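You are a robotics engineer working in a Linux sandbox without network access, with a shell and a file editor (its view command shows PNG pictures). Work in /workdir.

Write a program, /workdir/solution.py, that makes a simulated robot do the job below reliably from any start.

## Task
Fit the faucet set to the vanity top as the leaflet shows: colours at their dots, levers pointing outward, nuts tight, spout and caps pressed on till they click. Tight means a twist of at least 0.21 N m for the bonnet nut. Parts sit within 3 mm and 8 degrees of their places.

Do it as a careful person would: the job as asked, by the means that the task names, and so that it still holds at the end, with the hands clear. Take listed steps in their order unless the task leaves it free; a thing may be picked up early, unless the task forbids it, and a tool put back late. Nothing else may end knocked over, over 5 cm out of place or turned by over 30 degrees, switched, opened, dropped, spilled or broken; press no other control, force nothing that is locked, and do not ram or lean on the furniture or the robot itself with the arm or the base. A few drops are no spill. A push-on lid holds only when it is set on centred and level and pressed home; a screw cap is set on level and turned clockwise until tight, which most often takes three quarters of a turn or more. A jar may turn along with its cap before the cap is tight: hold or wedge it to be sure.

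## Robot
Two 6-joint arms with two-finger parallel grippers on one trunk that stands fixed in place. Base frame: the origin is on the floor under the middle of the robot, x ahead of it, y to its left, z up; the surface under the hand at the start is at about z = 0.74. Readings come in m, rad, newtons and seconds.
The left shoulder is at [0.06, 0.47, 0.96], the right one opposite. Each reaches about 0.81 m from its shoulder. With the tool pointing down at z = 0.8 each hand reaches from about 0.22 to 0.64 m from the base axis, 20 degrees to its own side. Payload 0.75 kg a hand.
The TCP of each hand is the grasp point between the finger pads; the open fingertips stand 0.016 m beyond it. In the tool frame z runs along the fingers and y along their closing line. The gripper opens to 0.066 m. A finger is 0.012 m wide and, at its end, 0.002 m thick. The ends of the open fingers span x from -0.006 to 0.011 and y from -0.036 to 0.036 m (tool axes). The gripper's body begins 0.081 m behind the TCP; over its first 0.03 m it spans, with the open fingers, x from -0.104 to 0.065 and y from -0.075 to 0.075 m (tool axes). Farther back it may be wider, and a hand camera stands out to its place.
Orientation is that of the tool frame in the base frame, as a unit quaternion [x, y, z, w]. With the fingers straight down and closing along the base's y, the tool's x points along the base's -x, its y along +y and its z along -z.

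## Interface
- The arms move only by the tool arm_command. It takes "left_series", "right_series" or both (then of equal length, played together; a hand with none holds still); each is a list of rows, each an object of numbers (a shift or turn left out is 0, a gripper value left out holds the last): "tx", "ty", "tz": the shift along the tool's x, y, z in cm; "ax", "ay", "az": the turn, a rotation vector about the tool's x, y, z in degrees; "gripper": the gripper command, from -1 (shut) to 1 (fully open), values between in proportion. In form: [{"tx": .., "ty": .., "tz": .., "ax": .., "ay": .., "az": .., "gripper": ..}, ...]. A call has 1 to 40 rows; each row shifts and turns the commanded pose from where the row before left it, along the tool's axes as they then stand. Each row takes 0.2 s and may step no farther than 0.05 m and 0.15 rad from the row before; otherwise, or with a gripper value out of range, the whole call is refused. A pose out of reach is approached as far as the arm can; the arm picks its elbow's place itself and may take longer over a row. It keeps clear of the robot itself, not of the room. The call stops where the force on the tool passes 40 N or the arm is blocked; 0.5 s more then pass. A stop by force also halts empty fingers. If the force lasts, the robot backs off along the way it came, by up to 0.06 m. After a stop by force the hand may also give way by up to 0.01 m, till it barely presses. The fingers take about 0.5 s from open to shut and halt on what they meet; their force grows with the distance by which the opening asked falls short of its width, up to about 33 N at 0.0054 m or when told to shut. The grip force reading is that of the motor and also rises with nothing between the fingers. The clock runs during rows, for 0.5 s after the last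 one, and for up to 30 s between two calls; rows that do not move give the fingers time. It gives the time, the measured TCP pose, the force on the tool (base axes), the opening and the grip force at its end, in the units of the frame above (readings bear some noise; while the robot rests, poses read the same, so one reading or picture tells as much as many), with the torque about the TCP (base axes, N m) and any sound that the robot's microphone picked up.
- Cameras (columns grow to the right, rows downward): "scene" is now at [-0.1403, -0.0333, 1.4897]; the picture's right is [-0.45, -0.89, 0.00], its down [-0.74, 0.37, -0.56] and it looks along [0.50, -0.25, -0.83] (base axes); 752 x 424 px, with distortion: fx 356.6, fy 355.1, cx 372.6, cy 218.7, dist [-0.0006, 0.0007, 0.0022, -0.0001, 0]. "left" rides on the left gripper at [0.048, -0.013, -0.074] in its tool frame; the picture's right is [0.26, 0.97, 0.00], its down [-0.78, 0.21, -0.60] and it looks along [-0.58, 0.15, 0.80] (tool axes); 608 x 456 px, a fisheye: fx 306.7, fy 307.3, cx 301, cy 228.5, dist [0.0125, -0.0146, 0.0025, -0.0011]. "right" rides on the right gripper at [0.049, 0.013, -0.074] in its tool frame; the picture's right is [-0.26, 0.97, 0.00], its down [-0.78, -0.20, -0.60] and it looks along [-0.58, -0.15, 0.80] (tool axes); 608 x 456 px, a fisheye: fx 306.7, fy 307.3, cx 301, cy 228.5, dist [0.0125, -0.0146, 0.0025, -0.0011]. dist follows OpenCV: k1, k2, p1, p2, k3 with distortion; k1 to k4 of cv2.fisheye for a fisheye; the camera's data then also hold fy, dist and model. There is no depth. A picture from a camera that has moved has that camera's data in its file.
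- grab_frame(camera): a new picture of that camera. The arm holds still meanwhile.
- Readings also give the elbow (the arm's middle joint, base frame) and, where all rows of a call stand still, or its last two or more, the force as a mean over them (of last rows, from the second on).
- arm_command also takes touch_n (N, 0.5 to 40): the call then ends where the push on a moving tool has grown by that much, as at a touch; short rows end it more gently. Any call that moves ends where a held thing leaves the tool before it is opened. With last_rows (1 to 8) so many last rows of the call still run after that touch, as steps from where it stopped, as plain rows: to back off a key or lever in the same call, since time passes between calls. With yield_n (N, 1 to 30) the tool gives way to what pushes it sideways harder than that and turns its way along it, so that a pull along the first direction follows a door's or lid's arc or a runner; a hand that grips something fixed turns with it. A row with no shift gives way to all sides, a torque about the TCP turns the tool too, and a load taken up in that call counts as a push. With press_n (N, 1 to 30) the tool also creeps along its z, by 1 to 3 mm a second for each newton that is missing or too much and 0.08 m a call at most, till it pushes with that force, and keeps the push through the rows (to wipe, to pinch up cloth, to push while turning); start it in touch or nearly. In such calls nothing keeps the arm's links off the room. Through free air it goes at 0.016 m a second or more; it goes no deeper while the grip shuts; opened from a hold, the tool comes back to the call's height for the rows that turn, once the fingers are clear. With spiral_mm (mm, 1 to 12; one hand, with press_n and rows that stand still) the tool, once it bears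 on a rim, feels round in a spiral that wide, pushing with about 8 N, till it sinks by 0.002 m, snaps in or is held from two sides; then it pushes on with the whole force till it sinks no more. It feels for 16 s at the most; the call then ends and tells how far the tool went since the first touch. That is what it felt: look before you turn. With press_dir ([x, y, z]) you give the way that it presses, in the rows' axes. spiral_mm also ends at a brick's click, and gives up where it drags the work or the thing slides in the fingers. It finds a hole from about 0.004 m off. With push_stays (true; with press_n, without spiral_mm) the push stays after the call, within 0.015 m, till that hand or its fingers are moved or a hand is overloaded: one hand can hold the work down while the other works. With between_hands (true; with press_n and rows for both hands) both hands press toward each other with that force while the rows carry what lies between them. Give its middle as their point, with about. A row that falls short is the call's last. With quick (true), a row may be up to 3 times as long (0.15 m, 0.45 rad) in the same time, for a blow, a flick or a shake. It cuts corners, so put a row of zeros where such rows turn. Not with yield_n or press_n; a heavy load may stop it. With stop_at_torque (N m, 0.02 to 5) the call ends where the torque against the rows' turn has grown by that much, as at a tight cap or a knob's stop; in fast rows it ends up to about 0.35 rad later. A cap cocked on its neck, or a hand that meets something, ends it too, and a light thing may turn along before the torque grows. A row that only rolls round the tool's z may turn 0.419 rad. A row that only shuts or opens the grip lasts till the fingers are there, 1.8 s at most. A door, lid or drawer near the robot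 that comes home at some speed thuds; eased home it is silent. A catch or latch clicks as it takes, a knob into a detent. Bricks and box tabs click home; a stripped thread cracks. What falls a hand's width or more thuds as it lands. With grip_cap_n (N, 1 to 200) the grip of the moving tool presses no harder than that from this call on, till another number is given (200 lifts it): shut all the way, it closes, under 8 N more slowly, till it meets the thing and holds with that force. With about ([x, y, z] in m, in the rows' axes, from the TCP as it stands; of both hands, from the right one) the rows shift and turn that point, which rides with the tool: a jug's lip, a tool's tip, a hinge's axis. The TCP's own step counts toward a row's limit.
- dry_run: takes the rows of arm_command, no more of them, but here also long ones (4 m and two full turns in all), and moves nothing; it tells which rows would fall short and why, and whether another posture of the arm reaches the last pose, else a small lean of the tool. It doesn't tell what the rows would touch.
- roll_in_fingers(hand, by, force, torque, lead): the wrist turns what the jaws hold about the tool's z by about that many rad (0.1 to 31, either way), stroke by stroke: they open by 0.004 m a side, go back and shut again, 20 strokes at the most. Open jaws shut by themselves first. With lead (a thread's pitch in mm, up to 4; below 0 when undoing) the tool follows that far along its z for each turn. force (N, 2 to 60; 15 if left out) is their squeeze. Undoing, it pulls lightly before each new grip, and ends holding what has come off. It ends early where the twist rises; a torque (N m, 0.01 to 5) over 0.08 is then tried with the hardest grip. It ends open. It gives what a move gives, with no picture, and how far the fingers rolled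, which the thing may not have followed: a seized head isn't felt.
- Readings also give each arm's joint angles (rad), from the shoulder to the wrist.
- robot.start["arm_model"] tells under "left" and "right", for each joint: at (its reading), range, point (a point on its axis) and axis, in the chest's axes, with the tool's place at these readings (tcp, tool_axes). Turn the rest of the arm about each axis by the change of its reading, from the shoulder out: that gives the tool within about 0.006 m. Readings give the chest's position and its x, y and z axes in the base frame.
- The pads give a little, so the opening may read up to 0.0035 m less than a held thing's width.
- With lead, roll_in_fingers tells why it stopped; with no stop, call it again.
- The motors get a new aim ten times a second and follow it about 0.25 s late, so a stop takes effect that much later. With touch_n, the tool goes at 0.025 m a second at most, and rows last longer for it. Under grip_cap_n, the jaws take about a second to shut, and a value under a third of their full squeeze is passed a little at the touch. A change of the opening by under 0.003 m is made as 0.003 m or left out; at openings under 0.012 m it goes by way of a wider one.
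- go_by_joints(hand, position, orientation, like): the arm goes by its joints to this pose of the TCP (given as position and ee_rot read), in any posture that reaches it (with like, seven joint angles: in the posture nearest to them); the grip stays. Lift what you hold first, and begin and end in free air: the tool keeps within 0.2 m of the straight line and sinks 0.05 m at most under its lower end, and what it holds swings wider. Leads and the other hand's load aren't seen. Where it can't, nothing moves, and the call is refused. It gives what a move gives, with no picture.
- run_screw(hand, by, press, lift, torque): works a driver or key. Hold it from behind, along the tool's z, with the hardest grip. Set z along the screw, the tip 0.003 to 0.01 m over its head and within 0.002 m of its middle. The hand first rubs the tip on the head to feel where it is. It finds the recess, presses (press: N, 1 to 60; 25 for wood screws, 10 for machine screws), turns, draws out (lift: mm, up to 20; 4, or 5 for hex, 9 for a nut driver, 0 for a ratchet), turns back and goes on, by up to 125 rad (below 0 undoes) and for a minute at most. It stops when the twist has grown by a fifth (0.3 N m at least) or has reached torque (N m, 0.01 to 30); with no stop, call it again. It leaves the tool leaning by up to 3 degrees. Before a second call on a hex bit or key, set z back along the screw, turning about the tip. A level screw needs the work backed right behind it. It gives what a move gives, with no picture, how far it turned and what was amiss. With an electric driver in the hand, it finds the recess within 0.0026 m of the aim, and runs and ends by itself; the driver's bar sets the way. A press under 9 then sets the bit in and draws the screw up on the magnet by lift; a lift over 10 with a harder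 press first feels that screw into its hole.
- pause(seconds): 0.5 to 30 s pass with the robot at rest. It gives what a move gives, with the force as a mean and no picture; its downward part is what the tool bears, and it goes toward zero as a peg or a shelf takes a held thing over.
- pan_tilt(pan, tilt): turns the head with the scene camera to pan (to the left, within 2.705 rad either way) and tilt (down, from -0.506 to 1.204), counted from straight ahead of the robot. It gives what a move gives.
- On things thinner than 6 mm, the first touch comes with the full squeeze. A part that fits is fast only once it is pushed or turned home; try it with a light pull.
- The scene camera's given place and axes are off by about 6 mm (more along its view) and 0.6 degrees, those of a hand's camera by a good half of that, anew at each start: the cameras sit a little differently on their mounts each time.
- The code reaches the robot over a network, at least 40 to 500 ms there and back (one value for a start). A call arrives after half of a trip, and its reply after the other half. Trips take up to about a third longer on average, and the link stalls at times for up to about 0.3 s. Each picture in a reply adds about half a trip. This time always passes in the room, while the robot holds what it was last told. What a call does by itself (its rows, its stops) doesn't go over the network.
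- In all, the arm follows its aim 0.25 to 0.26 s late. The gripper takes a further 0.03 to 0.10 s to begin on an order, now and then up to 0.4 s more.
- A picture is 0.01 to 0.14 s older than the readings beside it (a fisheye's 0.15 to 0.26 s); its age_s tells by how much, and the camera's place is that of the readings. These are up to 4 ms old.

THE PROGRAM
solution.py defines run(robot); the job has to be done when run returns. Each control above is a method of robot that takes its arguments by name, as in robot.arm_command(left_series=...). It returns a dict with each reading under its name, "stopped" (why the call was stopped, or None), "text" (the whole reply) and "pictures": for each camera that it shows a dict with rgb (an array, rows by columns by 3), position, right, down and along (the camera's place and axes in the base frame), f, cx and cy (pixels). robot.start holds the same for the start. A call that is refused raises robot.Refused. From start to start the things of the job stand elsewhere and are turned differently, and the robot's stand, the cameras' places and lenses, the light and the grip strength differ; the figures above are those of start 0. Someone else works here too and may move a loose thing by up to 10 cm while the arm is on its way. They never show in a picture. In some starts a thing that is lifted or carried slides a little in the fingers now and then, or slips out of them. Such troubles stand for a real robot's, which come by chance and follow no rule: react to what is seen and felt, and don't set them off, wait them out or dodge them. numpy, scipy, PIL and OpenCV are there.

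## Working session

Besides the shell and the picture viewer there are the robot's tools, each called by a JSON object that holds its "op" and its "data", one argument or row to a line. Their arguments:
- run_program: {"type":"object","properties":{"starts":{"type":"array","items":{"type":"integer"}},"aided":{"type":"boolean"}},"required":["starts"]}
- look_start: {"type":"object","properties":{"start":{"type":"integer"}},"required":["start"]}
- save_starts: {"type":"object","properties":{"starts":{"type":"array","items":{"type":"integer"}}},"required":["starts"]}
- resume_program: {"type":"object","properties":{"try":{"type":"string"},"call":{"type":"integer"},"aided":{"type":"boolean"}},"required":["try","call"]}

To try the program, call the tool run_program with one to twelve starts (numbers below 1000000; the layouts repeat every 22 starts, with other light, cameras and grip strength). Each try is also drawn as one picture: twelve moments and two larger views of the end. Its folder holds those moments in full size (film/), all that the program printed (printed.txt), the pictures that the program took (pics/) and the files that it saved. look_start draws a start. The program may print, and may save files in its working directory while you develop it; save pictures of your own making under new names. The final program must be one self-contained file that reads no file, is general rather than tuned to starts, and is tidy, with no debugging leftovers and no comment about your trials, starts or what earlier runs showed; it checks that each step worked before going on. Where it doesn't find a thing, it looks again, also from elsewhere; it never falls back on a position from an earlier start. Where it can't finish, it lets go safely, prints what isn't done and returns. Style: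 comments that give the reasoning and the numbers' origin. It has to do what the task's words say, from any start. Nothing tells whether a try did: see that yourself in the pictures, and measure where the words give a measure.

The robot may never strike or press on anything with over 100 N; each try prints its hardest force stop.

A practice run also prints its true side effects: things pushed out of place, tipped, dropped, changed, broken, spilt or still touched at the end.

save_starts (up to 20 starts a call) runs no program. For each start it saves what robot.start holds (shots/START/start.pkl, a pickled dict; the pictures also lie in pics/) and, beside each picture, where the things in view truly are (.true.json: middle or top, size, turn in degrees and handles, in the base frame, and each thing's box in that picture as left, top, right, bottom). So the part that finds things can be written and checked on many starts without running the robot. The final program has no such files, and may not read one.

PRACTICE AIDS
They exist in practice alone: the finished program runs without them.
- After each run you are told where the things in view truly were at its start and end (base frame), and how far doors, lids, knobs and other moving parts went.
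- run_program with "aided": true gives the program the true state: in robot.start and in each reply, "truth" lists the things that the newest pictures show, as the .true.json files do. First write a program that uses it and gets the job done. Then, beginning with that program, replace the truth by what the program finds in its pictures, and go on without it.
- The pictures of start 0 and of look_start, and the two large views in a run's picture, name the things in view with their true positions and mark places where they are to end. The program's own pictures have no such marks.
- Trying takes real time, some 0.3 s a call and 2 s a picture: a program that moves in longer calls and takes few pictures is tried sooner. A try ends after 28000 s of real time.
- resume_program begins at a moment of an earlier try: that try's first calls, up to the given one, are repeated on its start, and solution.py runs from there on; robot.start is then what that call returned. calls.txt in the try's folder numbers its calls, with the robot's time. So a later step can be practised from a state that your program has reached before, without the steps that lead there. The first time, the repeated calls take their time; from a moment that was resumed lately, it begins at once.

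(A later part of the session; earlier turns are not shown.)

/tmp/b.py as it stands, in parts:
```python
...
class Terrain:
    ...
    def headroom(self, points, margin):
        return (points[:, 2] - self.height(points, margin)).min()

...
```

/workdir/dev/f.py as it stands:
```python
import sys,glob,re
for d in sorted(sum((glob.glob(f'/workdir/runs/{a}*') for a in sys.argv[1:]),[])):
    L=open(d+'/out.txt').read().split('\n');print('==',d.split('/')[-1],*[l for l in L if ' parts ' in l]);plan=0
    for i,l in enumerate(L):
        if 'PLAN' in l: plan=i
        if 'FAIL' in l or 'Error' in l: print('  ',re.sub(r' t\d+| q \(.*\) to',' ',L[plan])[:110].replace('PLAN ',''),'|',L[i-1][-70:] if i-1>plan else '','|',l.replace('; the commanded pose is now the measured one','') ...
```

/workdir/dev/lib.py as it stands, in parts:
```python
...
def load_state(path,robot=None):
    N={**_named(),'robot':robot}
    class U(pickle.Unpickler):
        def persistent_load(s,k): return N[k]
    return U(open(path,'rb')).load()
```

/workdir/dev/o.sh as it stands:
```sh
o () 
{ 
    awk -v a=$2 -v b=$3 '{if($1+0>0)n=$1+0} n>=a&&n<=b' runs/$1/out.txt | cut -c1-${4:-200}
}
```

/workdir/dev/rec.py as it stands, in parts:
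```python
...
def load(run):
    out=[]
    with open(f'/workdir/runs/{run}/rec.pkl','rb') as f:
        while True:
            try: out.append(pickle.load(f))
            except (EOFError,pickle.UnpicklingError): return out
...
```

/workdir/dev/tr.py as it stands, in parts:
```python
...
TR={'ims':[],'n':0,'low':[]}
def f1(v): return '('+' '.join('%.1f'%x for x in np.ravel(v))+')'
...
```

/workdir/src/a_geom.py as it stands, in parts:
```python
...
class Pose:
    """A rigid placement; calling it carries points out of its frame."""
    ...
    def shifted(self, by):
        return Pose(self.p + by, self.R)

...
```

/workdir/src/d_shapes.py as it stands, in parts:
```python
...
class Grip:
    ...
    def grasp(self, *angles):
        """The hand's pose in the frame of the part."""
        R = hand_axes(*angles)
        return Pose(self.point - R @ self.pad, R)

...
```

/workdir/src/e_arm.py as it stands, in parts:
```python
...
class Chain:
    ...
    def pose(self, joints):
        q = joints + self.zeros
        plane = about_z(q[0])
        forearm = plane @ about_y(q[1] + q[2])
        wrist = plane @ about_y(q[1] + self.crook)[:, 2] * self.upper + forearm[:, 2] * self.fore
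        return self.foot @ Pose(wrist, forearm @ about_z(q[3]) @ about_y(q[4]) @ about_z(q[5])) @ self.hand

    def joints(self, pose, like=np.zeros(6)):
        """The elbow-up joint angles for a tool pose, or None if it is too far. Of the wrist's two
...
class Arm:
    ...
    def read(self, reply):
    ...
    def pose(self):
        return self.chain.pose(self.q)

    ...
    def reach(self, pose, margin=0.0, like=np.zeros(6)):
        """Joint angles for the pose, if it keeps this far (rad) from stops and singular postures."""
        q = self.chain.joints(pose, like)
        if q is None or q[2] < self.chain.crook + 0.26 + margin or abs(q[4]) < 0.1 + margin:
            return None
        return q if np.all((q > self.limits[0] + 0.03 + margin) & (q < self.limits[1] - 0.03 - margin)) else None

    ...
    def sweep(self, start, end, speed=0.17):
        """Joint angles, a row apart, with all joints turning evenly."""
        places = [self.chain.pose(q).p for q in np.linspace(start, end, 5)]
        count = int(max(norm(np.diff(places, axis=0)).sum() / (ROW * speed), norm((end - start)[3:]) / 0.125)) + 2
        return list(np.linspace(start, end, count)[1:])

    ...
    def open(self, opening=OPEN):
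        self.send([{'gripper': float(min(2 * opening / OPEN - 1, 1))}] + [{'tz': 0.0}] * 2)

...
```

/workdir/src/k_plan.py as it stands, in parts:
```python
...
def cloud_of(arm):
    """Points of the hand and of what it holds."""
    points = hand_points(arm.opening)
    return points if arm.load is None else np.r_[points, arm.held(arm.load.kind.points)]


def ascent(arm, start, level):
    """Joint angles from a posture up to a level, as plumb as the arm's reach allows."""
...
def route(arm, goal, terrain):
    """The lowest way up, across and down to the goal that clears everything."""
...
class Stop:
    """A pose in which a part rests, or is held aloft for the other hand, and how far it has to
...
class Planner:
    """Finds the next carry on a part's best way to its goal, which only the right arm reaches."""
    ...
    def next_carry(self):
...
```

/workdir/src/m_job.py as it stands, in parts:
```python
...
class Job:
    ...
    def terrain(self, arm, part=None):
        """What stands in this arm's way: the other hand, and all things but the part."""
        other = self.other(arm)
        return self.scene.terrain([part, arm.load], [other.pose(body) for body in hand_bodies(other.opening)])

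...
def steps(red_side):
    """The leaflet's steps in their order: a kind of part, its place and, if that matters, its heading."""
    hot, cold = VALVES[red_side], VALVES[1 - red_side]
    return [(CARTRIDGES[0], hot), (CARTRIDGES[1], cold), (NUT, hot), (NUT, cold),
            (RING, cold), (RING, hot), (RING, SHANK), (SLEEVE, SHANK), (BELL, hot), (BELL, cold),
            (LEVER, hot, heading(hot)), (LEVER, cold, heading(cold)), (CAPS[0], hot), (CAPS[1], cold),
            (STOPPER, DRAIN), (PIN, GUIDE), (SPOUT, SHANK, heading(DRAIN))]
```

```bash
cd /workdir; cat src/d_shapes.py; cat dev/full.py; cat dev/lib.py
```

```text
# ---------------------------------------------------------------- the things of the job

TABLE = 0.74
DECK = TABLE + 85 * MM
TIGHT = 0.21   # N m

# Places on the vanity top. Its frame has the origin at the foot of the spout's shank,
# x toward the back and y to the left.
SHANK = ORIGIN
VALVES = np.array([(0, 101.6, 0), (0, -101.6, 0)]) * MM
DOTS = np.array([(-11, 152.3, 0), (-11, -152.3, 0)]) * MM
GUIDE = np.array([39, 0, 0]) * MM
DRAIN = np.array([-118.5, 0, -50]) * MM
CORNERS = np.array([(51.8, 210.4, -2.5), (-228, 210.4, -2.5), (-228, -210.4, -2.5), (51.8, -210.4, -2.5)]) * MM


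def box(xs, ys, zs):
    return np.array(list(itertools.product(xs, ys, zs))) * MM


def oblong(length, width, height):
    return box((length / 2, -length / 2), (width / 2, -width / 2), [height])[[0, 2, 3, 1]]


def disc(radius, count):
    return circle(radius * MM, 0, np.arange(count) * 2 * np.pi / count)


def stub(bore, radius, height):
    return Lathe((bore, 0), (17.5, 0), (17.5, 2), (radius, 2), (radius, height), (bore, height))


DECK_MARKS = [(Slab(CORNERS), SHANK), (Wire(disc(8, 16)), DOTS[0]), (Wire(disc(8, 16)), DOTS[1])]
VANITY = Group(*DECK_MARKS, (Wire(disc(27, 36), disc(15.6, 24)), DRAIN), (stub(4.7, 7.75, 44), SHANK),
               (stub(8.8, 12, 28), VALVES[0]), (stub(8.8, 12, 28), VALVES[1]),
               (Lathe((5.5, 0), (6.7, 0), (6.7, 30), (5.5, 30)), GUIDE))

# The four rims round the basin: each one's top, and the foot of its sloping wall.
RIMS = [np.r_[box(*top, [0]), box(*foot, [-50])] for top, foot in (
    (((-50, 52), (-210, 210)), ([-76], (-210, 210))), (((-228, -207), (-210, 210)), ([-177], (-210, 210))),
    (((-228, 52), (133, 210)), ((-228, 52), [108])), (((-228, 52), (-210, -133)), ((-228, 52), [-108])))]
BASIN = box((-207, -50), (-133, 133), [-50])
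# The leaflet is an A3 sheet that leans back on a prop. The robot's stand, with the arms' feet on it,
# overhangs the table.
SHEET = np.array([(-66, 208, 2), (66, 208, 268), (66, -208, 268), (-66, -208, 2)]) * MM
LEAFLET = np.r_[box((-85, 100), (-220, 220), [0]), box((50, 80), (-220, 220), [280])]
STAND = [box((-300, 178), (-625, 625), (740, 860))] + [box((-20, 150), (y - 70, y + 70), [895]) for y in (470, -470)]

# Classes of colour. Odd is whatever differs from the ground round it.
CLOTH, BLACK, GREY, WHITE, WOOD, BRASS, RED, BLUE, ODD = (1 << bit for bit in range(9))


def band(radius, height):
    return disc(radius, 12)[0] + Z * height * MM


OVER = (1e-6, 0, 1)   # upside down


class Kind:
    """A sort of part. Its origin is on its axis, at its foot. The looks are pairs of colours and
    of the points on and beside it that have them. It falls with one of some directions down.
    Where glints pass for edges, a fit is begun from several headings (degrees)."""

    def __init__(self, name, shape, looks=(), falls=(), round_=True, holds=(), headings=(0,)):
        self.name, self.shape, self.falls, self.round, self.holds = name, shape, falls, round_, holds
        self.restarts = [Pose(R=turn(Z * angle * DEG)) for angle in headings]
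        self.looks = [*looks] + [(kind.looks[-1][0], seat(kind.looks[-1][1])) for kind, seat, _ in holds]
        self.points = shape.hull()
        self.radius, self.top = self.points[:, 1:].max(0)
        self.middle = (self.points.min(0) + self.points.max(0)) / 2

    def resting(self, down, yaw):
        """Its pose on level ground, with its middle over the origin."""
        R = turn(Z * yaw) @ swing(unit(down), -Z)
        return Pose(-np.r_[R[:2] @ self.middle, (self.points @ R[2]).min()], R)

    def postures(self, downs, step):
        return [self.resting(down, yaw * DEG) for down in downs
                for yaw in range(0, 1 if self.round and norm(down[:2]) < 0.1 else 360, step)]


# The sections are measured in close-ups of the parts.
CARTRIDGE_SHAPE = Lathe((0, 0), (8.2, 0), (8.2, 7), (8.2, 22.8), (10.5, 22.8), (10.5, 26.2), (6.5, 26.2),
                        (6.5, 31.7), (6.5, 44), (4.45, 45.3), (4.45, 71.1), (3.2, 73), (0, 73))
CAP_SHAPE = Lathe((4.8, 0), (9.05, 0), (9.05, 10.5), (7.15, 13.5), (0, 13.5), (0, 9), (4.8, 9))
CARTRIDGES = [Kind(f'{name} cartridge', CARTRIDGE_SHAPE, [(colour, band(3, 38))], [(1, 0, 0.12), (1, 0, -0.1)])
              for name, colour in (('red', RED), ('blue', BLUE))]
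CAPS = [Kind(f'{name} cap', CAP_SHAPE, [(colour, band(4, 9)), (CLOTH, band(20, 0))], [X, OVER])
        for name, colour in (('red', RED), ('blue', BLUE))]
NUT = Kind('bonnet nut', Lathe((12.5, 0), (16.1, 0), (16.1, 17.6), (7, 17.9), (7, 16), (12.5, 16)),
           [(BRASS, band(11, 15)), (CLOTH, band(28, 0))], [X, OVER])
RING = Kind('base ring', Lathe((18.3, 0), (26.55, 0), (26.55, 7.4), (18.3, 7.4)),
            [(BLACK, band(22.5, 6)), (CLOTH, band(8, 0)), (CLOTH, band(36, 0))])
SLEEVE = Kind('seal sleeve', Lathe((8.8, 0), (12.1, 0), (12.1, 17), (8.8, 17)),
              [(WHITE, band(10.5, 15)), (CLOTH, band(24, 0))], [X])
BELL = Kind('handle bell', Lathe((22, 0), (25.6, 0), (25.6, 8.9), (23.7, 11), (21.6, 16), (20.2, 28), (17.6, 35),
                                 (13.6, 40), (11.9, 44), (11.9, 46), (6.9, 46), (6.9, 41), (17, 28)),
            [(GREY | WHITE, band(9.5, 45)), (BLACK | CLOTH, band(2, 45)), (CLOTH, band(38, 0))],
            [(1, 0, 0.29), OVER])
STOPPER = Kind('drain stopper', Lathe((0, 0), (15, 0), (15, 19.5), (6.8, 19.5), (6.8, 30.4), (17.5, 30.4),
                                      (17.5, 33.7), (19.2, 33.7), (19.2, 41.5), (16.6, 44.9), (0, 44.9)),
               [(GREY | WHITE, band(13, 45)), (GREY | WHITE, band(2, 45)), (CLOTH, band(38, 0))],
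               [(1, 0, -0.12), OVER])
PIN = Kind('lift pin', Lathe((0, 0), (2.5, 0), (2.5, 73.9), (6.5, 73.9), (6.5, 86), (4.5, 88), (0, 88)),
           [(GREY | WHITE, band(2, 81))], [(1, 0, -0.055)])
LEVER = Kind('lever', Group((Lathe((4.85, 0), (11.85, 0), (11.85, 14.3), (11.15, 15.8), (4.85, 15.8)), ORIGIN),
                            (Tube((12, 9.9, 5.5, 7), (30, 11.8, 5.1, 6), (50, 13.2, 4.6, 6.6), (68, 11.3, 4.7, 7.2)),
                             ORIGIN),
                            (Wire(circle(7 * MM, 10.8 * MM, np.linspace(-1.2, 1.2, 14))), X * 66.8 * MM)),
             [(GREY | WHITE, band(8, 15)), (GREY | WHITE, box(range(20, 70, 5), [0], [12]))],
             [(0.085, 1, 0), (0.085, -1, 0), OVER], round_=False, headings=range(-24, 25, 2))
SPOUT = Kind('spout', Group((Lathe((0, 0), (25.5, 0), (25.5, 7), (21.7, 11), (19.6, 16), (17.3, 35), (14.6, 60),
                                   (14.1, 83), (9, 90), (4, 93), (0, 93.5)), ORIGIN),
                            (Tube((0, 83, 14.1, 14.1), (8, 107.5, 13.5, 13.5), (27.5, 122.2, 13, 13),
                                  (51.6, 125.3, 12.6, 12.6), (74.3, 116.5, 12.1, 12.1), (88.5, 96.2, 11.9, 11.9)),
                             ORIGIN)),
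             [(GREY | WHITE, box(range(25, 70, 5), [0], [126]))], [(0.04, 1, 0.11), (0.04, -1, 0.11)], round_=False)
DROOP = turn(Y * 2 * DEG)   # a lever's handle weighs it down on its peg
# The holders: which parts come on them, where, and how deep their holes or high their pegs are.
BLOCK = Kind('drilled block', Slab(oblong(180, 60, 28)), [(WOOD, box(range(-80, 81, 20), (-22, 22), [27]))],
             round_=False, holds=[(kind, Pose((x * MM, 0, 5.7 * MM)), 22 * MM)
                                  for kind, x in ((CARTRIDGES[0], -60), (PIN, 0), (CARTRIDGES[1], 60))])
BOARD = Kind('peg board', Slab(oblong(190, 140, 17.5)), [(WOOD, box(range(-84, 85, 21), (-60, 0, 60), [18]))],
             round_=False, holds=[(LEVER, Pose(np.array([-70, y, 18]) * MM, DROOP), 20 * MM) for y in (-40, 40)]
             + [(SPOUT, Pose(np.array([60, 40, 18]) * MM, turn(-Z * np.pi / 2)), 40 * MM)])
INVENTORY = {BOARD: 1, BLOCK: 1, CAPS[0]: 1, CAPS[1]: 1, NUT: 2, SLEEVE: 1, BELL: 2, STOPPER: 1, RING: 3}

OPEN = 66 * MM
HARDEST = 200   # the grip cap that leaves the full squeeze


class Grip:
    """How a round stretch of a part is gripped: at what height and width (mm), with what squeeze
    (N), how far beyond and before the TCP (mm), and at which angles of the hand to the part (degrees).
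    A rough grip only serves to set the part down elsewhere."""

    def __init__(self, height, width, force, depth, before=4, cost=0.0, rough=False, aside=0.0, axis=Z, play=16,
                 yaws=(0,), tilts=range(-48, 49, 8), leans=(0,)):
        self.point, self.axis, self.width, self.force = np.array([aside, 0, height]) * MM, axis, width * MM, force
        self.pad, self.gape = np.array([before, 0, depth]) * MM, min((width + play) * MM, OPEN)
        self.cost, self.rough = cost, rough
        self.angles = np.array(list(itertools.product(yaws, tilts, leans))) * DEG

    def grasp(self, *angles):
        """The hand's pose in the frame of the part."""
        R = hand_axes(*angles)
        return Pose(self.point - R @ self.pad, R)

    def grasps(self, kind):
        """All grasps in which the part keeps short of the hand's body."""
        grasps = (self.grasp(*angles) for angles in self.angles)
        return [grasp for grasp in grasps if grasp.inv(kind.points)[:, 2].min() > -62 * MM]


def both(*angles):
    return [*angles] + [-angle for angle in angles]


def makeshifts(width, force, upper, lower):
    """Grips with the very tips: near the top of a part that lies or is hemmed in, and near the
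    foot of one that is upside down."""
    return [Grip(upper, width, force, 13.5, cost=1.5),
            Grip(upper, width, force, 12.5, cost=4, rough=True, play=10, tilts=(0, *both(20, 35, 45), 55),
                 leans=(0, *both(8, 16))),
            Grip(lower, width, force, 13, cost=4, rough=True, tilts=both(124, 135, 146))]


def astride(height, width, force, depth=14.5, **more):
    """Grips that serve to lay a fallen part elsewhere: wide and askew, or narrow."""
    more.update(cost=4, rough=True, tilts=both(*range(30, 151, 15)))
    return [Grip(height, width, force, depth, leans=(0, *both(25)), **more),
            Grip(height, width, force, depth, play=8, **more)]


# The squeeze is no harder than the weight asks for: hard fingers flick away what slips from
# them. Ring and sleeve are rubber and have to stay round. The spout hangs from its neck.
NUT_GRIP = Grip(10, 32.2, 10, 9)
STEEP = (-56, -48, 48, 56, 64, 70)   # to stand up what lies
HANDLE = dict(aside=26, axis=X, yaws=(0, 180), tilts=(-16, 0, 16))
GRIPS = {**dict.fromkeys(CARTRIDGES, [Grip(41, 13, 14, 10.5), Grip(58, 8.8, 20, 9, cost=1),
                                      Grip(58, 8.8, 25, 14, cost=3, tilts=STEEP), *astride(15, 16.4, 16)]),
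         NUT: [NUT_GRIP, *makeshifts(32.2, 10, 12, 8)],
         RING: [Grip(5.2, 52.8, 4.5, 13, tilts=(0,)),   # tilted fingers take it with their low corners
                Grip(5.2, 52.8, 4.5, 13.5, before=-1, tilts=range(-40, 0, 8)),
                Grip(5.2, 52.8, 4.5, 13.5, before=8, tilts=range(8, 49, 8)),
                Grip(5.2, 8.2, 10, 13, cost=4, rough=True, aside=22.4, yaws=both(90), play=10, leans=(0, -12, 12))],
         SLEEVE: [Grip(11, 24.2, 6, 12), *makeshifts(24.2, 6, 11, 6)],
         BELL: [Grip(22, 42.5, 14, 10), *makeshifts(42.5, 14, 24, 22)[:2], makeshifts(51, 14, 5, 5)[2]],
         LEVER: [Grip(9, 23.6, 20, 11, yaws=(0, 180)), Grip(9, 23.6, 20, 11, cost=0.5, yaws=both(15, 30, 150, 165)),
                 Grip(11.4, 12, 25, 12, play=11, leans=both(20, 28), **HANDLE),
                 Grip(11.4, 12, 25, 14, cost=4, rough=True, play=8, leans=both(45, 90, 135), **HANDLE),
                 makeshifts(23.6, 20, 9, 7)[2]],
         **dict.fromkeys(CAPS, [Grip(8, 18, 8, 12), *makeshifts(18, 8, 8, 5)]),
         STOPPER: [Grip(38, 38, 12, 12), *makeshifts(38, 12, 38, 38)[:2], makeshifts(30, 14, 10, 10)[2]],
         PIN: [Grip(80, 13, 12, 9), Grip(80, 13, 12, 13.5, cost=3, play=10, tilts=STEEP), *astride(80, 13, 12)],
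         SPOUT: [Grip(108, 27, HARDEST, 2, aside=8, yaws=(0, 180)),
                 Grip(72, 28.5, HARDEST, 9, cost=4, yaws=both(90), tilts=both(32, 40, 48, 56)),
                 *astride(66, 28.7, HARDEST, 9, yaws=both(90, 65, 115))]}
# The pin can't stand by itself, so it changes hands; the left one then holds it by its rod.
PASSING = [Grip(height, 4.9, 12, 8, cost=(height - 40) / 8, tilts=STEEP) for height in (40, 48)]


class Fit:
    """Heights (mm) of a part's foot over its place: when it is home, when it is only set on,
    when the close fit begins, and when it is clear of all that stands there."""

    def __init__(self, *heights):
        self.home, self.rest, self.gate, self.clear = np.array(heights) * MM


FITS = {**dict.fromkeys(CARTRIDGES, Fit(5.5, 5.5, 28, 28)), NUT: Fit(19, 24, 35, 79), RING: Fit(0, 0, 3, 79),
        SLEEVE: Fit(4.5, 4.5, 44, 44), BELL: Fit(8, 8, 10, 79), LEVER: Fit(54, 54, 79, 79),
        **dict.fromkeys(CAPS, Fit(70.3, 71.5, 79, 79)), STOPPER: Fit(-27.5, -27.5, 0, 0), PIN: Fit(0, 0, 30, 30),
        SPOUT: Fit(7, 12, 44, 44)}
exec(open('/workdir/dev/lib.py').read());exec(open('/workdir/dev/tr.py').read())
def done(job,part,end):
    print(TR['r'].n,'  done',part.kind.name,'|',truth_near(end.p,.03))
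    save_state(job,'done_%d.pkl'%TR['r'].n)
def sits(job,part,off,skew): print(TR['r'].n,'  sits',f1(off*1000),f1(skew/DEG))
HOOK.update(down=lambda *a:0,done=done,sits=sits)
def work(job,todo):
    bad=[]
    for step in todo:
        if any(norm(step[1]-b)<.001 for b in bad): continue
        try: job.fit(*step)
        except Trouble as e:
            trace('GIVEUP',e);bad.append(step[1]);job.astray=None
            for a in job.arms:
                if a.load: job.scene.parts.remove(a.load);a.load=None
                if a.pose.p[2]<1.02: a.relax();a.open(a.opening+.02);a.follow(ascent(a,a.q,1.03));a.open();a.look()
            if len(bad)>1: break
def run(robot):
    robot,st=begin(robot)
    try:
        job=Job(robot);job.survey();TR['go']=1;print(len(job.scene.parts),'parts',job.scene.vanity.pose.p);save_state(job,'done_%d.pkl'%robot.n)
        work(job,steps(job.scene.red_side))
        job.clear_hands()
    except Exception: trace('fail');traceback.print_exc(limit=-3,file=sys.stdout)
import glob,sys,pickle,os
sys.path.insert(0,'/workdir/dev')
for _f in sorted(glob.glob('/workdir/src/[a-z]_*.py')): exec(compile(open(_f).read(),_f,'exec'))
np.set_printoptions(precision=2,suppress=True,linewidth=200)
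def crop(view,items,size=300,rgb=None,pad=1.25,label='',box=None):
    """items: (shape,pose)"""
    O=[view.outline(s,p)[1] for s,p in items];A=np.concatenate(O)
    A=np.clip(A,0,[608,456]);c=(A.min(0)+A.max(0))/2;h=max((A.max(0)-A.min(0)).max()*pad/2,15)
    if box: c=np.array(box[:2],float);h=box[2]
    k=size/2/h
    M=np.array([[-k,0,size/2+k*c[0]],[0,-k,size/2+k*c[1]]])
    im=cv2.warpAffine((view.rgb if rgb is None else rgb).astype(np.uint8)[:,:,::-1],M,(size,size),flags=cv2.INTER_CUBIC)
    for j,o in enumerate(O):
        for p,s in zip(o,view.shows(o)):
            q=M@[p[0],p[1],1];cv2.circle(im,(int(q[0]*8),int(q[1]*8)),6,[(0,255,0),(255,0,255),(0,255,255)][j%3] if s else (0,0,255),-1,cv2.LINE_AA,3)
    cv2.putText(im,label,(2,12),0,.4,(0,0,0),3);cv2.putText(im,label,(2,12),0,.4,(255,255,255))
    return im
def sheet(ims,cols=5,name='m1'):
    ims=list(ims)
    while len(ims)%cols: ims.append(ims[0]*0)
    cv2.imwrite(f'/workdir/pics/{name}.png',np.vstack([np.hstack(ims[i:i+cols]) for i in range(0,len(ims),cols)]))
def picpose(p): return Pose(p['position'],Rotation.from_matrix(np.c_[p['right'],p['down'],p['along']]).as_matrix())
from scipy.spatial import cKDTree
def measure(v,pix,nor,reach):
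    steps=np.arange(-np.ceil(2*reach),np.ceil(2*reach)+.1,.25)
    a,c=v.contrast(pix[:,None]+steps[:,None]*nor[:,None],nor[:,None])
    lo,mid,hi=a[:,:-8],a[:,4:-4],a[:,8:];pk=(mid>=a[:,3:-5])&(mid>a[:,5:-3]);off=steps[4:-4]+np.clip((hi-lo)/np.maximum(4*mid-2*lo-2*hi,1e-6),-.5,.5)
    st=pk*v.edgeness(c[:,4:-4]);b=np.arange(len(pix)),(st*np.sqrt(mid)*np.exp(-.5*(off/reach)**2)).argmax(1)
    return off[b],st[b]/(1+(2*off[b]/reach)**2)
def multifit(make,par,obs,sig=1.5,reaches=(3,3,2,2,1.5,1.2,1.2),free=None,fixed=(),quiet=False):
    """make(par)->shape ; obs: list of [view,pose]; free: per-view pose spread"""
    names=[k for k in par if k not in fixed];p0=dict(par);par=dict(par);pri=[o[1] for o in obs]
    for reach in reaches:
        base=make(par);pert=[make({**par,k:par[k]+.1}) for k in names];H=np.eye(len(names))/sig**2;g=np.array([p0[k]-par[k] for k in names])/sig**2;keep=[];rs=[]
        for o,pr in zip(obs,pri):
            v,pose=o;pt,pix,nor=v.outline(base,pose,2);s=v.shows(pix)
            if s.sum()<15: continue
            pt,pix,nor=pt[s],pix[s],nor[s];off,w=measure(v,pix,nor,reach);J=[]
            for sh in pert:
                p2,x2,n2=v.outline(sh,pose,2);d,i=cKDTree(p2).query(pt);c=(n2[i]*nor).sum(1)
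                j=((x2[i]-pix)*unit(nor+n2[i]*np.sign(c)[:,None])).sum(1)/.1;lim=1.5*.307/norm(pose(pt)-v.pose.p)
                J.append(j*(np.abs(c)>.9)*(np.abs(j)<lim))
            J=np.array(J).T;rs.append(off[w>.3])
            if free is not None:
                K=np.transpose([((v.project(pose.nudged(st)(pt))-pix)*nor).sum(1) for st in np.eye(6)*1e-5])/1e-5;S=np.diag(free**-2.)
                A=np.linalg.inv(K.T@(K*w[:,None])+S);Bm=K.T@(J*w[:,None]);b=K.T@(w*off)+S@pose.twist_to(pr);H-=Bm.T@A@Bm;g-=Bm.T@A@b;keep.append((o,A,Bm,b))
            H+=J.T@(J*w[:,None]);g+=J.T@(w*off)
        d=np.linalg.solve(H,g)
        for k,x in zip(names,d): par[k]+=x
        for o,A,Bm,b in keep: o[1]=o[1].nudged(A@(b-Bm@d))
    if not quiet: print(len(rs),'views, mad %.2f'%np.median(np.abs(np.concatenate(rs))),' '.join(f'{k}={par[k]:.2f}({s:.2f})' for k,s in zip(names,np.sqrt(np.diag(np.linalg.inv(H))))))
    return par
def trace(*a): pass
def _named():
    G=globals();N={k:v for k,v in G.items() if isinstance(v,type) and k[0].isupper()}
    N.update({k.name:k for k in [*GRIPS,BLOCK,BOARD]});return N
def save_state(job,path):
    ids={id(v):k for k,v in _named().items()};ids[id(job.robot)]='robot'
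    class P(pickle.Pickler):
        def persistent_id(s,o): return ids.get(id(o))
    P(open(path,'wb')).dump(job)
def load_state(path,robot=None):
    N={**_named(),'robot':robot}
    class U(pickle.Unpickler):
        def persistent_load(s,k): return N[k]
    return U(open(path,'rb')).load()
```

```bash
cd /workdir; python3 dev/f.py 038; . dev/o.sh; tail -32 runs/038_start132/out.txt | cut -c1-220; ls runs/038_start132
```

```text
== 038_start132 19 parts [ 0.42 -0.3   0.83]
   291 bonnet nut (203 -528 740) cost (11.7)  right g4 tilt 55/5  (333 -128 825) | 300   ease (1.7 -1.6 -1.8)1 302   shut 31.5 of 32.2 7.9 | 303  the right hand finds no free way
   303 bonnet nut (243 -565 773) cost (3.1)  right g4 tilt 55/0  (333 -128 825) |  | 303  the right hand finds no free way
   303 bonnet nut (243 -565 773) cost (3.1)  right g4 tilt 55/0  (333 -128 825) |  | 303  the right hand finds no free way
   303 bonnet nut (243 -565 773) cost (3.1)  right g4 tilt 55/0  (333 -128 825) |  | 303  the right hand finds no free way
   303 bonnet nut (243 -565 773) cost (3.1)  right g4 tilt 55/0  (333 -128 825) |  | 303  the right hand finds no free way
   303 bonnet nut (243 -565 773) cost (3.1)  right g4 tilt 55/0  (333 -128 825) |  | 303  the right hand finds no free way
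   303 bonnet nut (243 -565 773) cost (3.1)  right g4 tilt 55/0  (333 -128 825) |  | 303  the right hand finds no free way
   303 bonnet nut (243 -565 773) cost (3.1)  right g4 tilt 55/0  (333 -128 825) |   File "/workdir/src/m_job.py", line 421, in persist |     trace('FAIL', trouble)
   303 bonnet nut (243 -565 773) cost (3.1)  right g4 tilt 55/0  (333 -128 825) |   File "<string>", line 15, in trace | RuntimeError: too many: the right hand finds no free way
== 038_start133 19 parts [ 0.52 -0.2   0.83]
   99 blue cartridge (612 236 746) cost (2.0)  left g0 tilt 16/0  (264 68 740) | 109   ease (-0.3 -0.2 -0.2)2 111   shut 11.6 of 13.0 12.4 | 114  the blue cartridge slipped out of the fingers
   99 blue cartridge (612 236 746) cost (2.0)  left g0 tilt 16/0  (264 68 740) | 230 -806 752 84) 0.00/0.29(232 -782 752 84) 0.00/0.29(238 -642 749 97) | 184  the blue cartridge is nowhere to be seen
   99 blue cartridge (612 236 746) cost (2.0)  left g0 tilt 16/0  (264 68 740) |   File "/workdir/src/m_job.py", line 421, in persist |     trace('FAIL', trouble)
   99 blue cartridge (612 236 746) cost (2.0)  left g0 tilt 16/0  (264 68 740) |   File "<string>", line 15, in trace | RuntimeError: too many: the blue cartridge is nowhere to be seen
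== 038_start134 19 parts [ 0.48 -0.14  0.83]
   733 base ring (299 25 825) cost (0.3)  right g0 tilt 0/0  (480 -145 825) | 743   ease (0.2 0.9 0.7)1 746   shut 51.2 of 52.8 3.1 | 747  the base ring slipped out of the fingers
== 038_start135 19 parts [ 0.53 -0.3   0.83]
   991 spout (622 -749 758) cost (0.9)  right g0 tilt 24/0  (526 -299 837) | 1001   ease (0.3 -0.6 -0.2)1 1003   shut 26.9 of 27.0 33.0 | 1006  the right in row 7 (right hand): the force on the tool passed its limit at 40 N (the readings are from after the s
== 038_start138 19 parts [ 0.47 -0.25  0.83]
   684 handle bell (343 -619 740) cost (0.2)  right g0 tilt 0/0  (474 -351 833) | 693   ease (-0.5 -0.5 -0.5)1 696   shut 42.6 of 42.5 14.4 | 697  the handle bell slipped out of the fingers
== 038_start139 19 parts [ 0.48 -0.16  0.83]
   66 red cartridge (313 174 740) cost (1.4)  right g0 tilt 32/0  (480 -57 830) |  173   lower 2 free 2.9 max 0.9 (0.4 0.7 22.2)3 (0.7 0.6 22.2)4 | 173  the red cartridge does not go on
   173 red cartridge (481 -56 853) cost (0.3)  right g0 tilt 26/-0  (480 -57 830) |  263   lower 1 free 3.1 max 3.1 (2.3 2.1 24.6)3 | 263  the red cartridge does not go on
   263 red cartridge (483 -55 855) cost (0.3)  right g0 tilt 27/-0  (480 -57 830) |  354   lower 1 free 3.3 max 0.3 (0.2 0.2 25.5)3 | 354  the red cartridge does not go on
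   354 red cartridge (481 -57 856) cost (0.4)  right g0 tilt 31/0  (480 -57 830) | r 4 free 0.8 max 1.6 (-1.5 -0.4 13.2)2 (-0.9 -0.3 9.7)3 (0.2 0.6 8.1)5 | 455  the red cartridge has jammed
== 038_start140 19 parts [ 0.43 -0.3   0.83]
   130 bonnet nut (367 32 740) cost (0.4)  right g0 tilt 8/0  (427 -199 849) | 133   sight bonnet nut 0.05/1.00 (5.7 2.4 0.0) | 133  the bonnet nut is not where it was
== 038_start141 19 parts [ 0.47 -0.25  0.83]
== 038_start142 19 parts [ 0.48 -0.25  0.83]
== 038_start143 19 parts [ 0.43 -0.3   0.83]
== 038_start144 19 parts [ 0.47 -0.36  0.83]
== 038_start145 19 parts [ 0.48 -0.25  0.83]
   579 base ring (295 153 740) cost (1.9)  left g0 tilt 0/0  (312 51 740) | 588   ease (-1.1 1.4 0.4)1 591   shut 52.4 of 52.8 4.4 | 593  the base ring slipped out of the fingers
   648 seal sleeve (283 -5 740) cost (0.4)  right g0 tilt 0/0  (483 -249 830) | 651   sight seal sleeve 0.13/1.00 (-0.9 -7.9 0.0) | 651  the seal sleeve is not where it was
   1015   ease (-0.5 -0.1 0.5)1 1015 lift pin (312 21 854) cost (3.6)  right g0 tilt 24/0  (522 -249 825) | 1023   ease (-0.4 -0.3 0.4)1 1025   shut 12.0 of 13.0 12.2 | 1027  the left hand cannot reach
303 PLAN bonnet nut (243 -565 773) cost (3.1) t56 right g4 tilt 55/0 q (-0.6 0.6 2.0 0.2 1.4 -2.9) (0.9 0.3 2.4 -0.0 -0.5 0.0) to (333 -128 825)
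303   FAIL the right hand finds no free way
Trying again, as the right hand finds no free way.
303 PLAN bonnet nut (243 -565 773) cost (3.1) t57 right g4 tilt 55/0 q (-0.6 0.6 2.0 0.2 1.4 -2.9) (0.9 0.3 2.4 -0.0 -0.5 0.0) to (333 -128 825)
303   FAIL the right hand finds no free way
Trying again, as the right hand finds no free way.
303 PLAN bonnet nut (243 -565 773) cost (3.1) t59 right g4 tilt 55/0 q (-0.6 0.6 2.0 0.2 1.4 -2.9) (0.9 0.3 2.4 -0.0 -0.5 0.0) to (333 -128 825)
303   FAIL the right hand finds no free way
Trying again, as the right hand finds no free way.
303 PLAN bonnet nut (243 -565 773) cost (3.1) t60 right g4 tilt 55/0 q (-0.6 0.6 2.0 0.2 1.4 -2.9) (0.9 0.3 2.4 -0.0 -0.5 0.0) to (333 -128 825)
303   fail
Traceback (most recent call last):
  File "/workdir/src/m_job.py", line 221, in poise
    self.travel(arm, above.shifted(Z * 16 * MM) @ arm.held.inv)
    ~~~~~~~~~~~^^^^^^^^^^^^^^^^^^^^^^^^^^^^^^^^^^^^^^^^^^^^^^^^
  File "/workdir/src/m_job.py", line 43, in travel
    arm.follow(route(arm, goal, self.terrain(arm)))
               ~~~~~^^^^^^^^^^^^^^^^^^^^^^^^^^^^^^
  File "/workdir/src/k_plan.py", line 36, in route
    raise Trouble(f'the {arm.side} hand finds no free way')
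<run_path>.Trouble: the right hand finds no free way

During handling of the above exception, another exception occurred:

Traceback (most recent call last):
  File "/workdir/src/m_job.py", line 451, in fit
    part = self.persist(self.place, kind, home)
  File "/workdir/src/m_job.py", line 421, in persist
    trace('FAIL', trouble)
    ~~~~~^^^^^^^^^^^^^^^^^
  File "<string>", line 15, in trace
RuntimeError: too many: the right hand finds no free way
calls.txt
done_134.pkl
done_291.pkl
done_37.pkl
done_73.pkl
film
film.png
hand.pkl
out.txt
pics
printed.txt
rec.pkl
solution.py
tr
```

```bash
cd /workdir; cat > dev/u1.py <<'E'
exec(open('/workdir/dev/lib.py').read());exec(open('/workdir/dev/tr.py').read())
class R: n=0
TR['r']=R
run='038_start132'
job=load_state(f'/workdir/runs/{run}/done_291.pkl');L=rec.load(run)
a=job.right
print(a.limits)
for n in range(292,304):
    r=L[n][2]
    if 'right_position' in r:
        a.read(r);print(n,L[n][0],f1(a.pose.p*1000),a.q,f1(a.force))
T=job.terrain(a)
for level in np.arange(TABLE + 0.05, TABLE + 0.45, 0.06):
    up=ascent(a,a.q,level);print(level,len(up),up[-1],a.chain.pose(up[-1]).p)
for h in np.arange(0,.2,.025):
    print(h,a.chain.joints(a.pose.shifted(Z*h),a.q))
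E
python3 dev/u1.py
```

```text
[[-3.05 -1.82  0.03 -3.05 -1.83 -3.05]
 [ 3.05  1.22  3.11  3.05  2.2   3.05]]
292 arm_command (447.3 -230.9 927.5) [ 0.34  0.4   1.56  0.54  1.24 -1.79] (-4.6 -1.3 -0.8)
293 arm_command (243.1 -566.2 788.9) [-0.65  0.64  2.02  0.18  1.43 -2.94] (-4.8 2.8 4.4)
295 arm_command (243.3 -566.3 788.8) [-0.65  0.64  2.02  0.18  1.43 -2.94] (-4.4 2.7 4.9)
296 arm_command (223.1 -549.6 774.6) [-0.65  0.64  2.12  0.18  1.33 -2.96] (5.5 -5.2 -7.5)
297 arm_command (217.4 -543.7 771.5) [-0.64  0.64  2.14  0.18  1.3  -2.96] (2.3 -2.7 2.6)
298 arm_command (213.0 -539.0 766.5) [-0.64  0.65  2.17  0.19  1.27 -2.96] (1.8 -2.5 4.0)
299 arm_command (206.7 -532.5 764.0) [-0.64  0.65  2.19  0.19  1.24 -2.97] (2.7 -2.7 2.0)
300 arm_command (206.6 -530.8 760.8) [-0.63  0.65  2.2   0.2   1.22 -2.97] (2.2 -2.2 3.5)
301 arm_command (206.6 -530.7 760.8) [-0.63  0.65  2.2   0.2   1.22 -2.97] (-0.3 -0.8 2.4)
302 arm_command (206.5 -530.7 760.8) [-0.63  0.65  2.2   0.2   1.22 -2.97] (0.3 -0.7 -0.1)
303 arm_command (248.6 -569.0 794.1) [-0.65  0.63  2.    0.17  1.45 -2.93] (-0.5 1.0 -8.1)
0.79 1 [-0.65  0.63  2.    0.17  1.45 -2.93] [ 0.25 -0.57  0.79]
0.8500000000000001 4 [-0.65  0.47  2.02  0.17  1.59 -2.91] [ 0.25 -0.57  0.85]
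0.9100000000000001 6 [-0.65  0.32  1.99  0.17  1.76 -2.88] [ 0.25 -0.57  0.91]
0.9700000000000002 9 [-0.65  0.2   1.93  0.18  1.94 -2.84] [ 0.25 -0.57  0.97]
1.0300000000000002 11 [-0.65  0.11  1.83  0.2   2.12 -2.8 ] [ 0.25 -0.57  1.03]
1.0900000000000003 11 [-0.67  0.01  1.91  0.19  2.14 -2.81] [ 0.22 -0.56  1.04]
1.1500000000000004 11 [-0.65  0.11  1.83  0.2   2.13 -2.8 ] [ 0.25 -0.57  1.03]
0.0 [-0.65  0.63  2.    0.17  1.45 -2.93]
0.025 [-0.65  0.55  2.01  0.17  1.51 -2.92]
0.05 [-0.65  0.48  2.02  0.17  1.57 -2.91]
0.07500000000000001 [-0.65  0.42  2.01  0.17  1.64 -2.9 ]
0.1 [-0.65  0.36  2.    0.17  1.71 -2.89]
0.125 [-0.65  0.3   1.99  0.18  1.78 -2.87]
0.15000000000000002 [-0.65  0.25  1.96  0.18  1.86 -2.86]
0.17500000000000002 [-0.65  0.2   1.93  0.18  1.93 -2.84]
```

```bash
cd /workdir; cat > dev/u1.py <<'E'
exec(open('/workdir/dev/lib.py').read());exec(open('/workdir/dev/tr.py').read())
class R: n=0
TR['r']=R
run='038_start132'
job=load_state(f'/workdir/runs/{run}/done_291.pkl');L=rec.load(run)
a=job.right
part=[p for p in job.scene.parts if p.kind is NUT and not p.fitted][0]
kind,place=steps(job.scene.red_side)[3][:2]
fit=FITS[kind];home=job.scene.vanity.pose@Pose(place+Z*fit.home);g=Stop(home.shifted(Z * (fit.rest - fit.home)), fit.clear - fit.rest)
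c=Planner(job.scene,part,g,[]).next_carry()
a.read(L[303][2]);a.load=part;a.held=c.grasp.inv
T=job.terrain(a);cloud=cloud_of(a)
goal=c.end.shifted(Z*.02)@c.grasp;end=a.reach(goal)
for level in np.arange(TABLE + 0.05, TABLE + 0.45, 0.03):
    up,down=ascent(a,a.q,level),ascent(a,end,level);ac=a.sweep(up[-1],down[-1])
    hs=[T.headroom(a.chain.pose(q)(cloud), 20 * MM) for q in ac];i=np.argmin(hs)
    print('%.2f'%level,a.chain.pose(up[-1]).p,a.chain.pose(down[-1]).p,'%.3f'%hs[i],a.chain.pose(ac[i]).p)
try: print(len(route(a,goal,T)))
except Trouble as e: print(e)
E
python3 dev/u1.py
```

```text
0 PLAN bonnet nut (203 -528 740) cost (11.7) t3 right g4 tilt 55/5 q (-0.6 0.7 2.2 0.2 1.2 -3.0) (0.9 0.3 2.4 -0.2 -0.6 0.2) to (333 -128 825)
0.79 [ 0.25 -0.57  0.79] [ 0.33 -0.14  0.87] -0.179 [ 0.39 -0.4   0.76]
0.82 [ 0.25 -0.57  0.82] [ 0.33 -0.14  0.87] -0.169 [ 0.39 -0.4   0.77]
0.85 [ 0.25 -0.57  0.85] [ 0.33 -0.14  0.87] -0.159 [ 0.39 -0.4   0.78]
0.88 [ 0.25 -0.57  0.88] [ 0.33 -0.14  0.88] -0.139 [ 0.4 -0.4  0.8]
0.91 [ 0.25 -0.57  0.91] [ 0.33 -0.14  0.91] -0.108 [ 0.4  -0.4   0.83]
0.94 [ 0.25 -0.57  0.94] [ 0.33 -0.14  0.94] -0.075 [ 0.4  -0.41  0.86]
0.97 [ 0.25 -0.57  0.97] [ 0.33 -0.14  0.95] -0.055 [ 0.41 -0.41  0.88]
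1.00 [ 0.25 -0.57  1.  ] [ 0.26 -0.22  1.  ] 0.125 [ 0.26 -0.22  1.  ]
1.03 [ 0.25 -0.57  1.03] [ 0.27 -0.21  1.03] 0.156 [ 0.27 -0.21  1.03]
1.06 [ 0.24 -0.57  1.04] [ 0.33 -0.14  0.94] -0.041 [ 0.41 -0.4   0.89]
1.09 [ 0.22 -0.56  1.04] [ 0.33 -0.14  0.94] -0.038 [ 0.41 -0.39  0.9 ]
1.12 [ 0.25 -0.57  1.03] [ 0.2  -0.29  1.12] 0.213 [ 0.29 -0.65  1.01]
1.15 [ 0.25 -0.57  1.03] [ 0.2  -0.3   1.15] 0.214 [ 0.29 -0.65  1.02]
1.18 [ 0.25 -0.57  1.04] [ 0.33 -0.14  0.94] -0.041 [ 0.41 -0.4   0.89]
68
```

View /workdir/runs/038_start133/film.png

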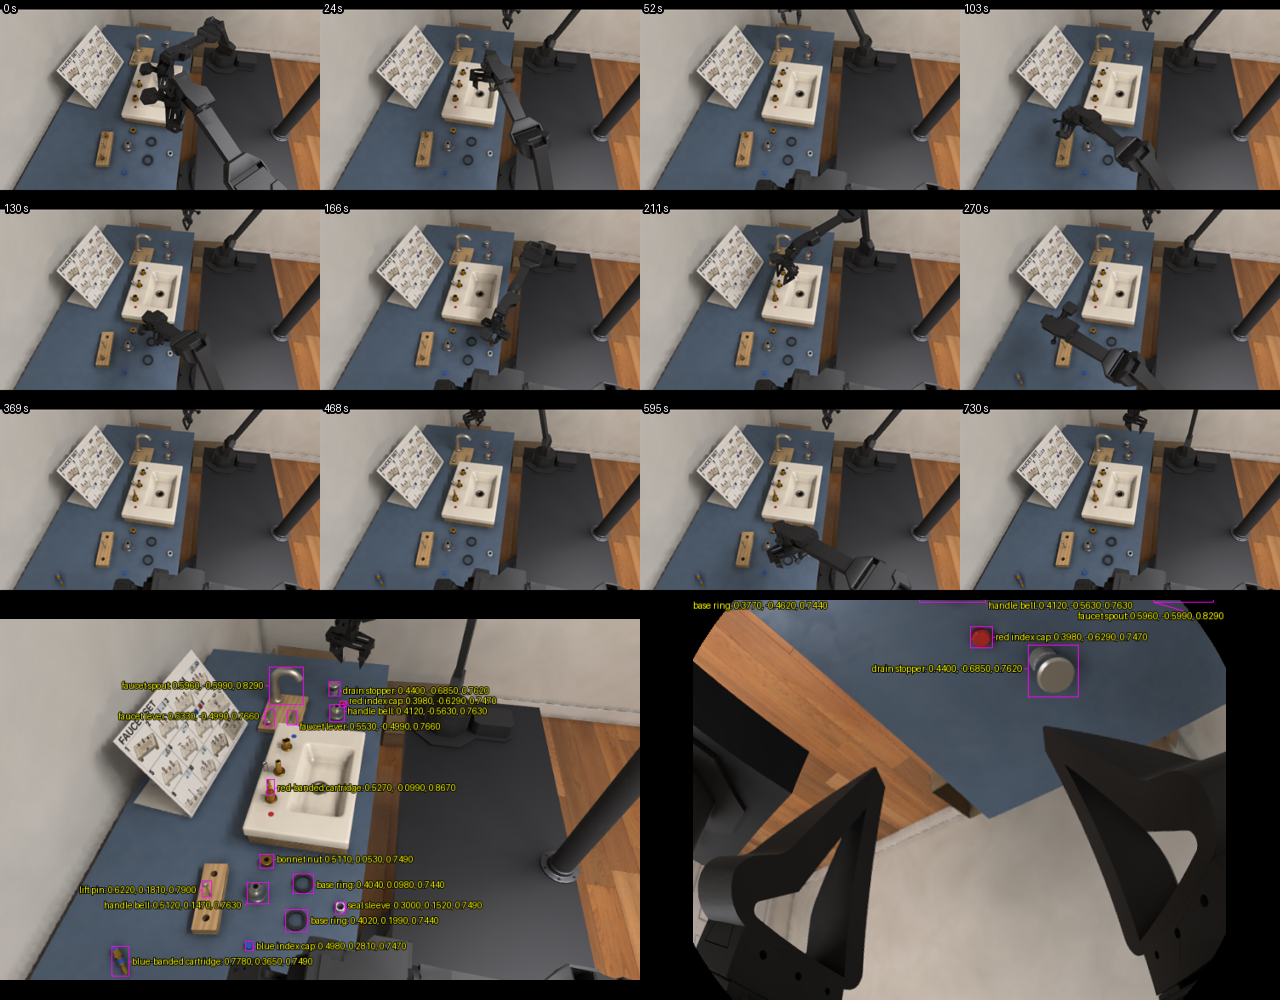

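```bash
cd /workdir; . dev/o.sh; o 038_start139 0 110 230 | head -50
```

```text
37   leaflet (52.4) (134.8 19.0 -85.0) (2.4)
19 parts [ 0.48 -0.16  0.83]
37 PLAN red cartridge (613 125 745) cost (5.0) t32 left g0 tilt -40/0 q (-0.6 0.9 1.3 0.7 0.5 2.3) (-0.7 0.8 1.3 -0.3 1.6 -0.3) to (313 173 740)
42   sight red cartridge 0.60/1.00 (1.0 -0.2 -0.2)
48   ease (-1.9 0.8 -2.2)1 (0.1 0.4 0.6)2 54   shut 11.5 of 13.0 11.7
57   hand 0.66/0.49 (2.9 0.1 10.7) d (-0.4 0.1 -0.3) rot (0.2 0.3 0.6) w11.5
57   vanity 0.00/0.00 (0.0 -0.0 0.0)
61   ease (-1.7 1.4 -1.4)1  66   lower 3 free 0.7 max 2.2 (-1.7 1.4 2.6)1 (-0.1 0.3 -0.5)1 (-0.3 0.5 -1.0)4
66 PLAN red cartridge (313 174 740) cost (1.4) t33 right g0 tilt 32/0 q (1.2 1.1 0.8 0.2 0.7 -0.2) (0.8 0.6 1.5 0.1 0.6 -0.0) to (480 -57 830)
70   sight red cartridge 0.67/1.00 (4.6 8.4 -0.0)
76   ease (0.4 -0.4 -1.8)-0 78   shut 11.5 of 13.0 13.2
81   hand 0.67/0.81 (5.1 -0.5 9.5) d (-0.4 -0.5 -0.6) rot (-0.5 0.4 0.9) w11.5
81   vanity 0.30/0.48 (0.1 0.4 0.6)
85   ease (1.4 -0.2 -0.4)1  89   lower 4 free 0.7 max 1.7 (1.6 -0.0 25.1)1 (1.6 0.0 25.1)2 (1.6 0.4 25.0)4
89   wiggle (1.7 0.6 25.1)5 (1.3 0.3 25.1)2 (1.1 0.1 25.0)5 (1.3 0.1 24.9)3 (1.2 0.2 24.9)3 (1.2 0.2 24.9)2 
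 96   lower 1 free 3.9 max 1.4 (1.3 0.3 24.9)4
96   wiggle (1.5 0.7 24.8)2 (1.2 -0.3 24.4)3 (1.2 -0.3 24.4)4 (1.0 -0.4 24.3)5 (1.0 -0.1 24.3)4 (1.0 -0.0 24.3)4 
 103   lower 1 free 3.5 max 1.4 (1.3 0.2 24.2)4
103   wiggle (1.4 0.2 24.2)4 (-0.2 -1.1 23.6)5 (-0.2 -1.0 23.6)4 (1.0 0.3 23.4)4 (2.3 1.7 23.4)2 (-0.4 1.5 22.7)1 
```

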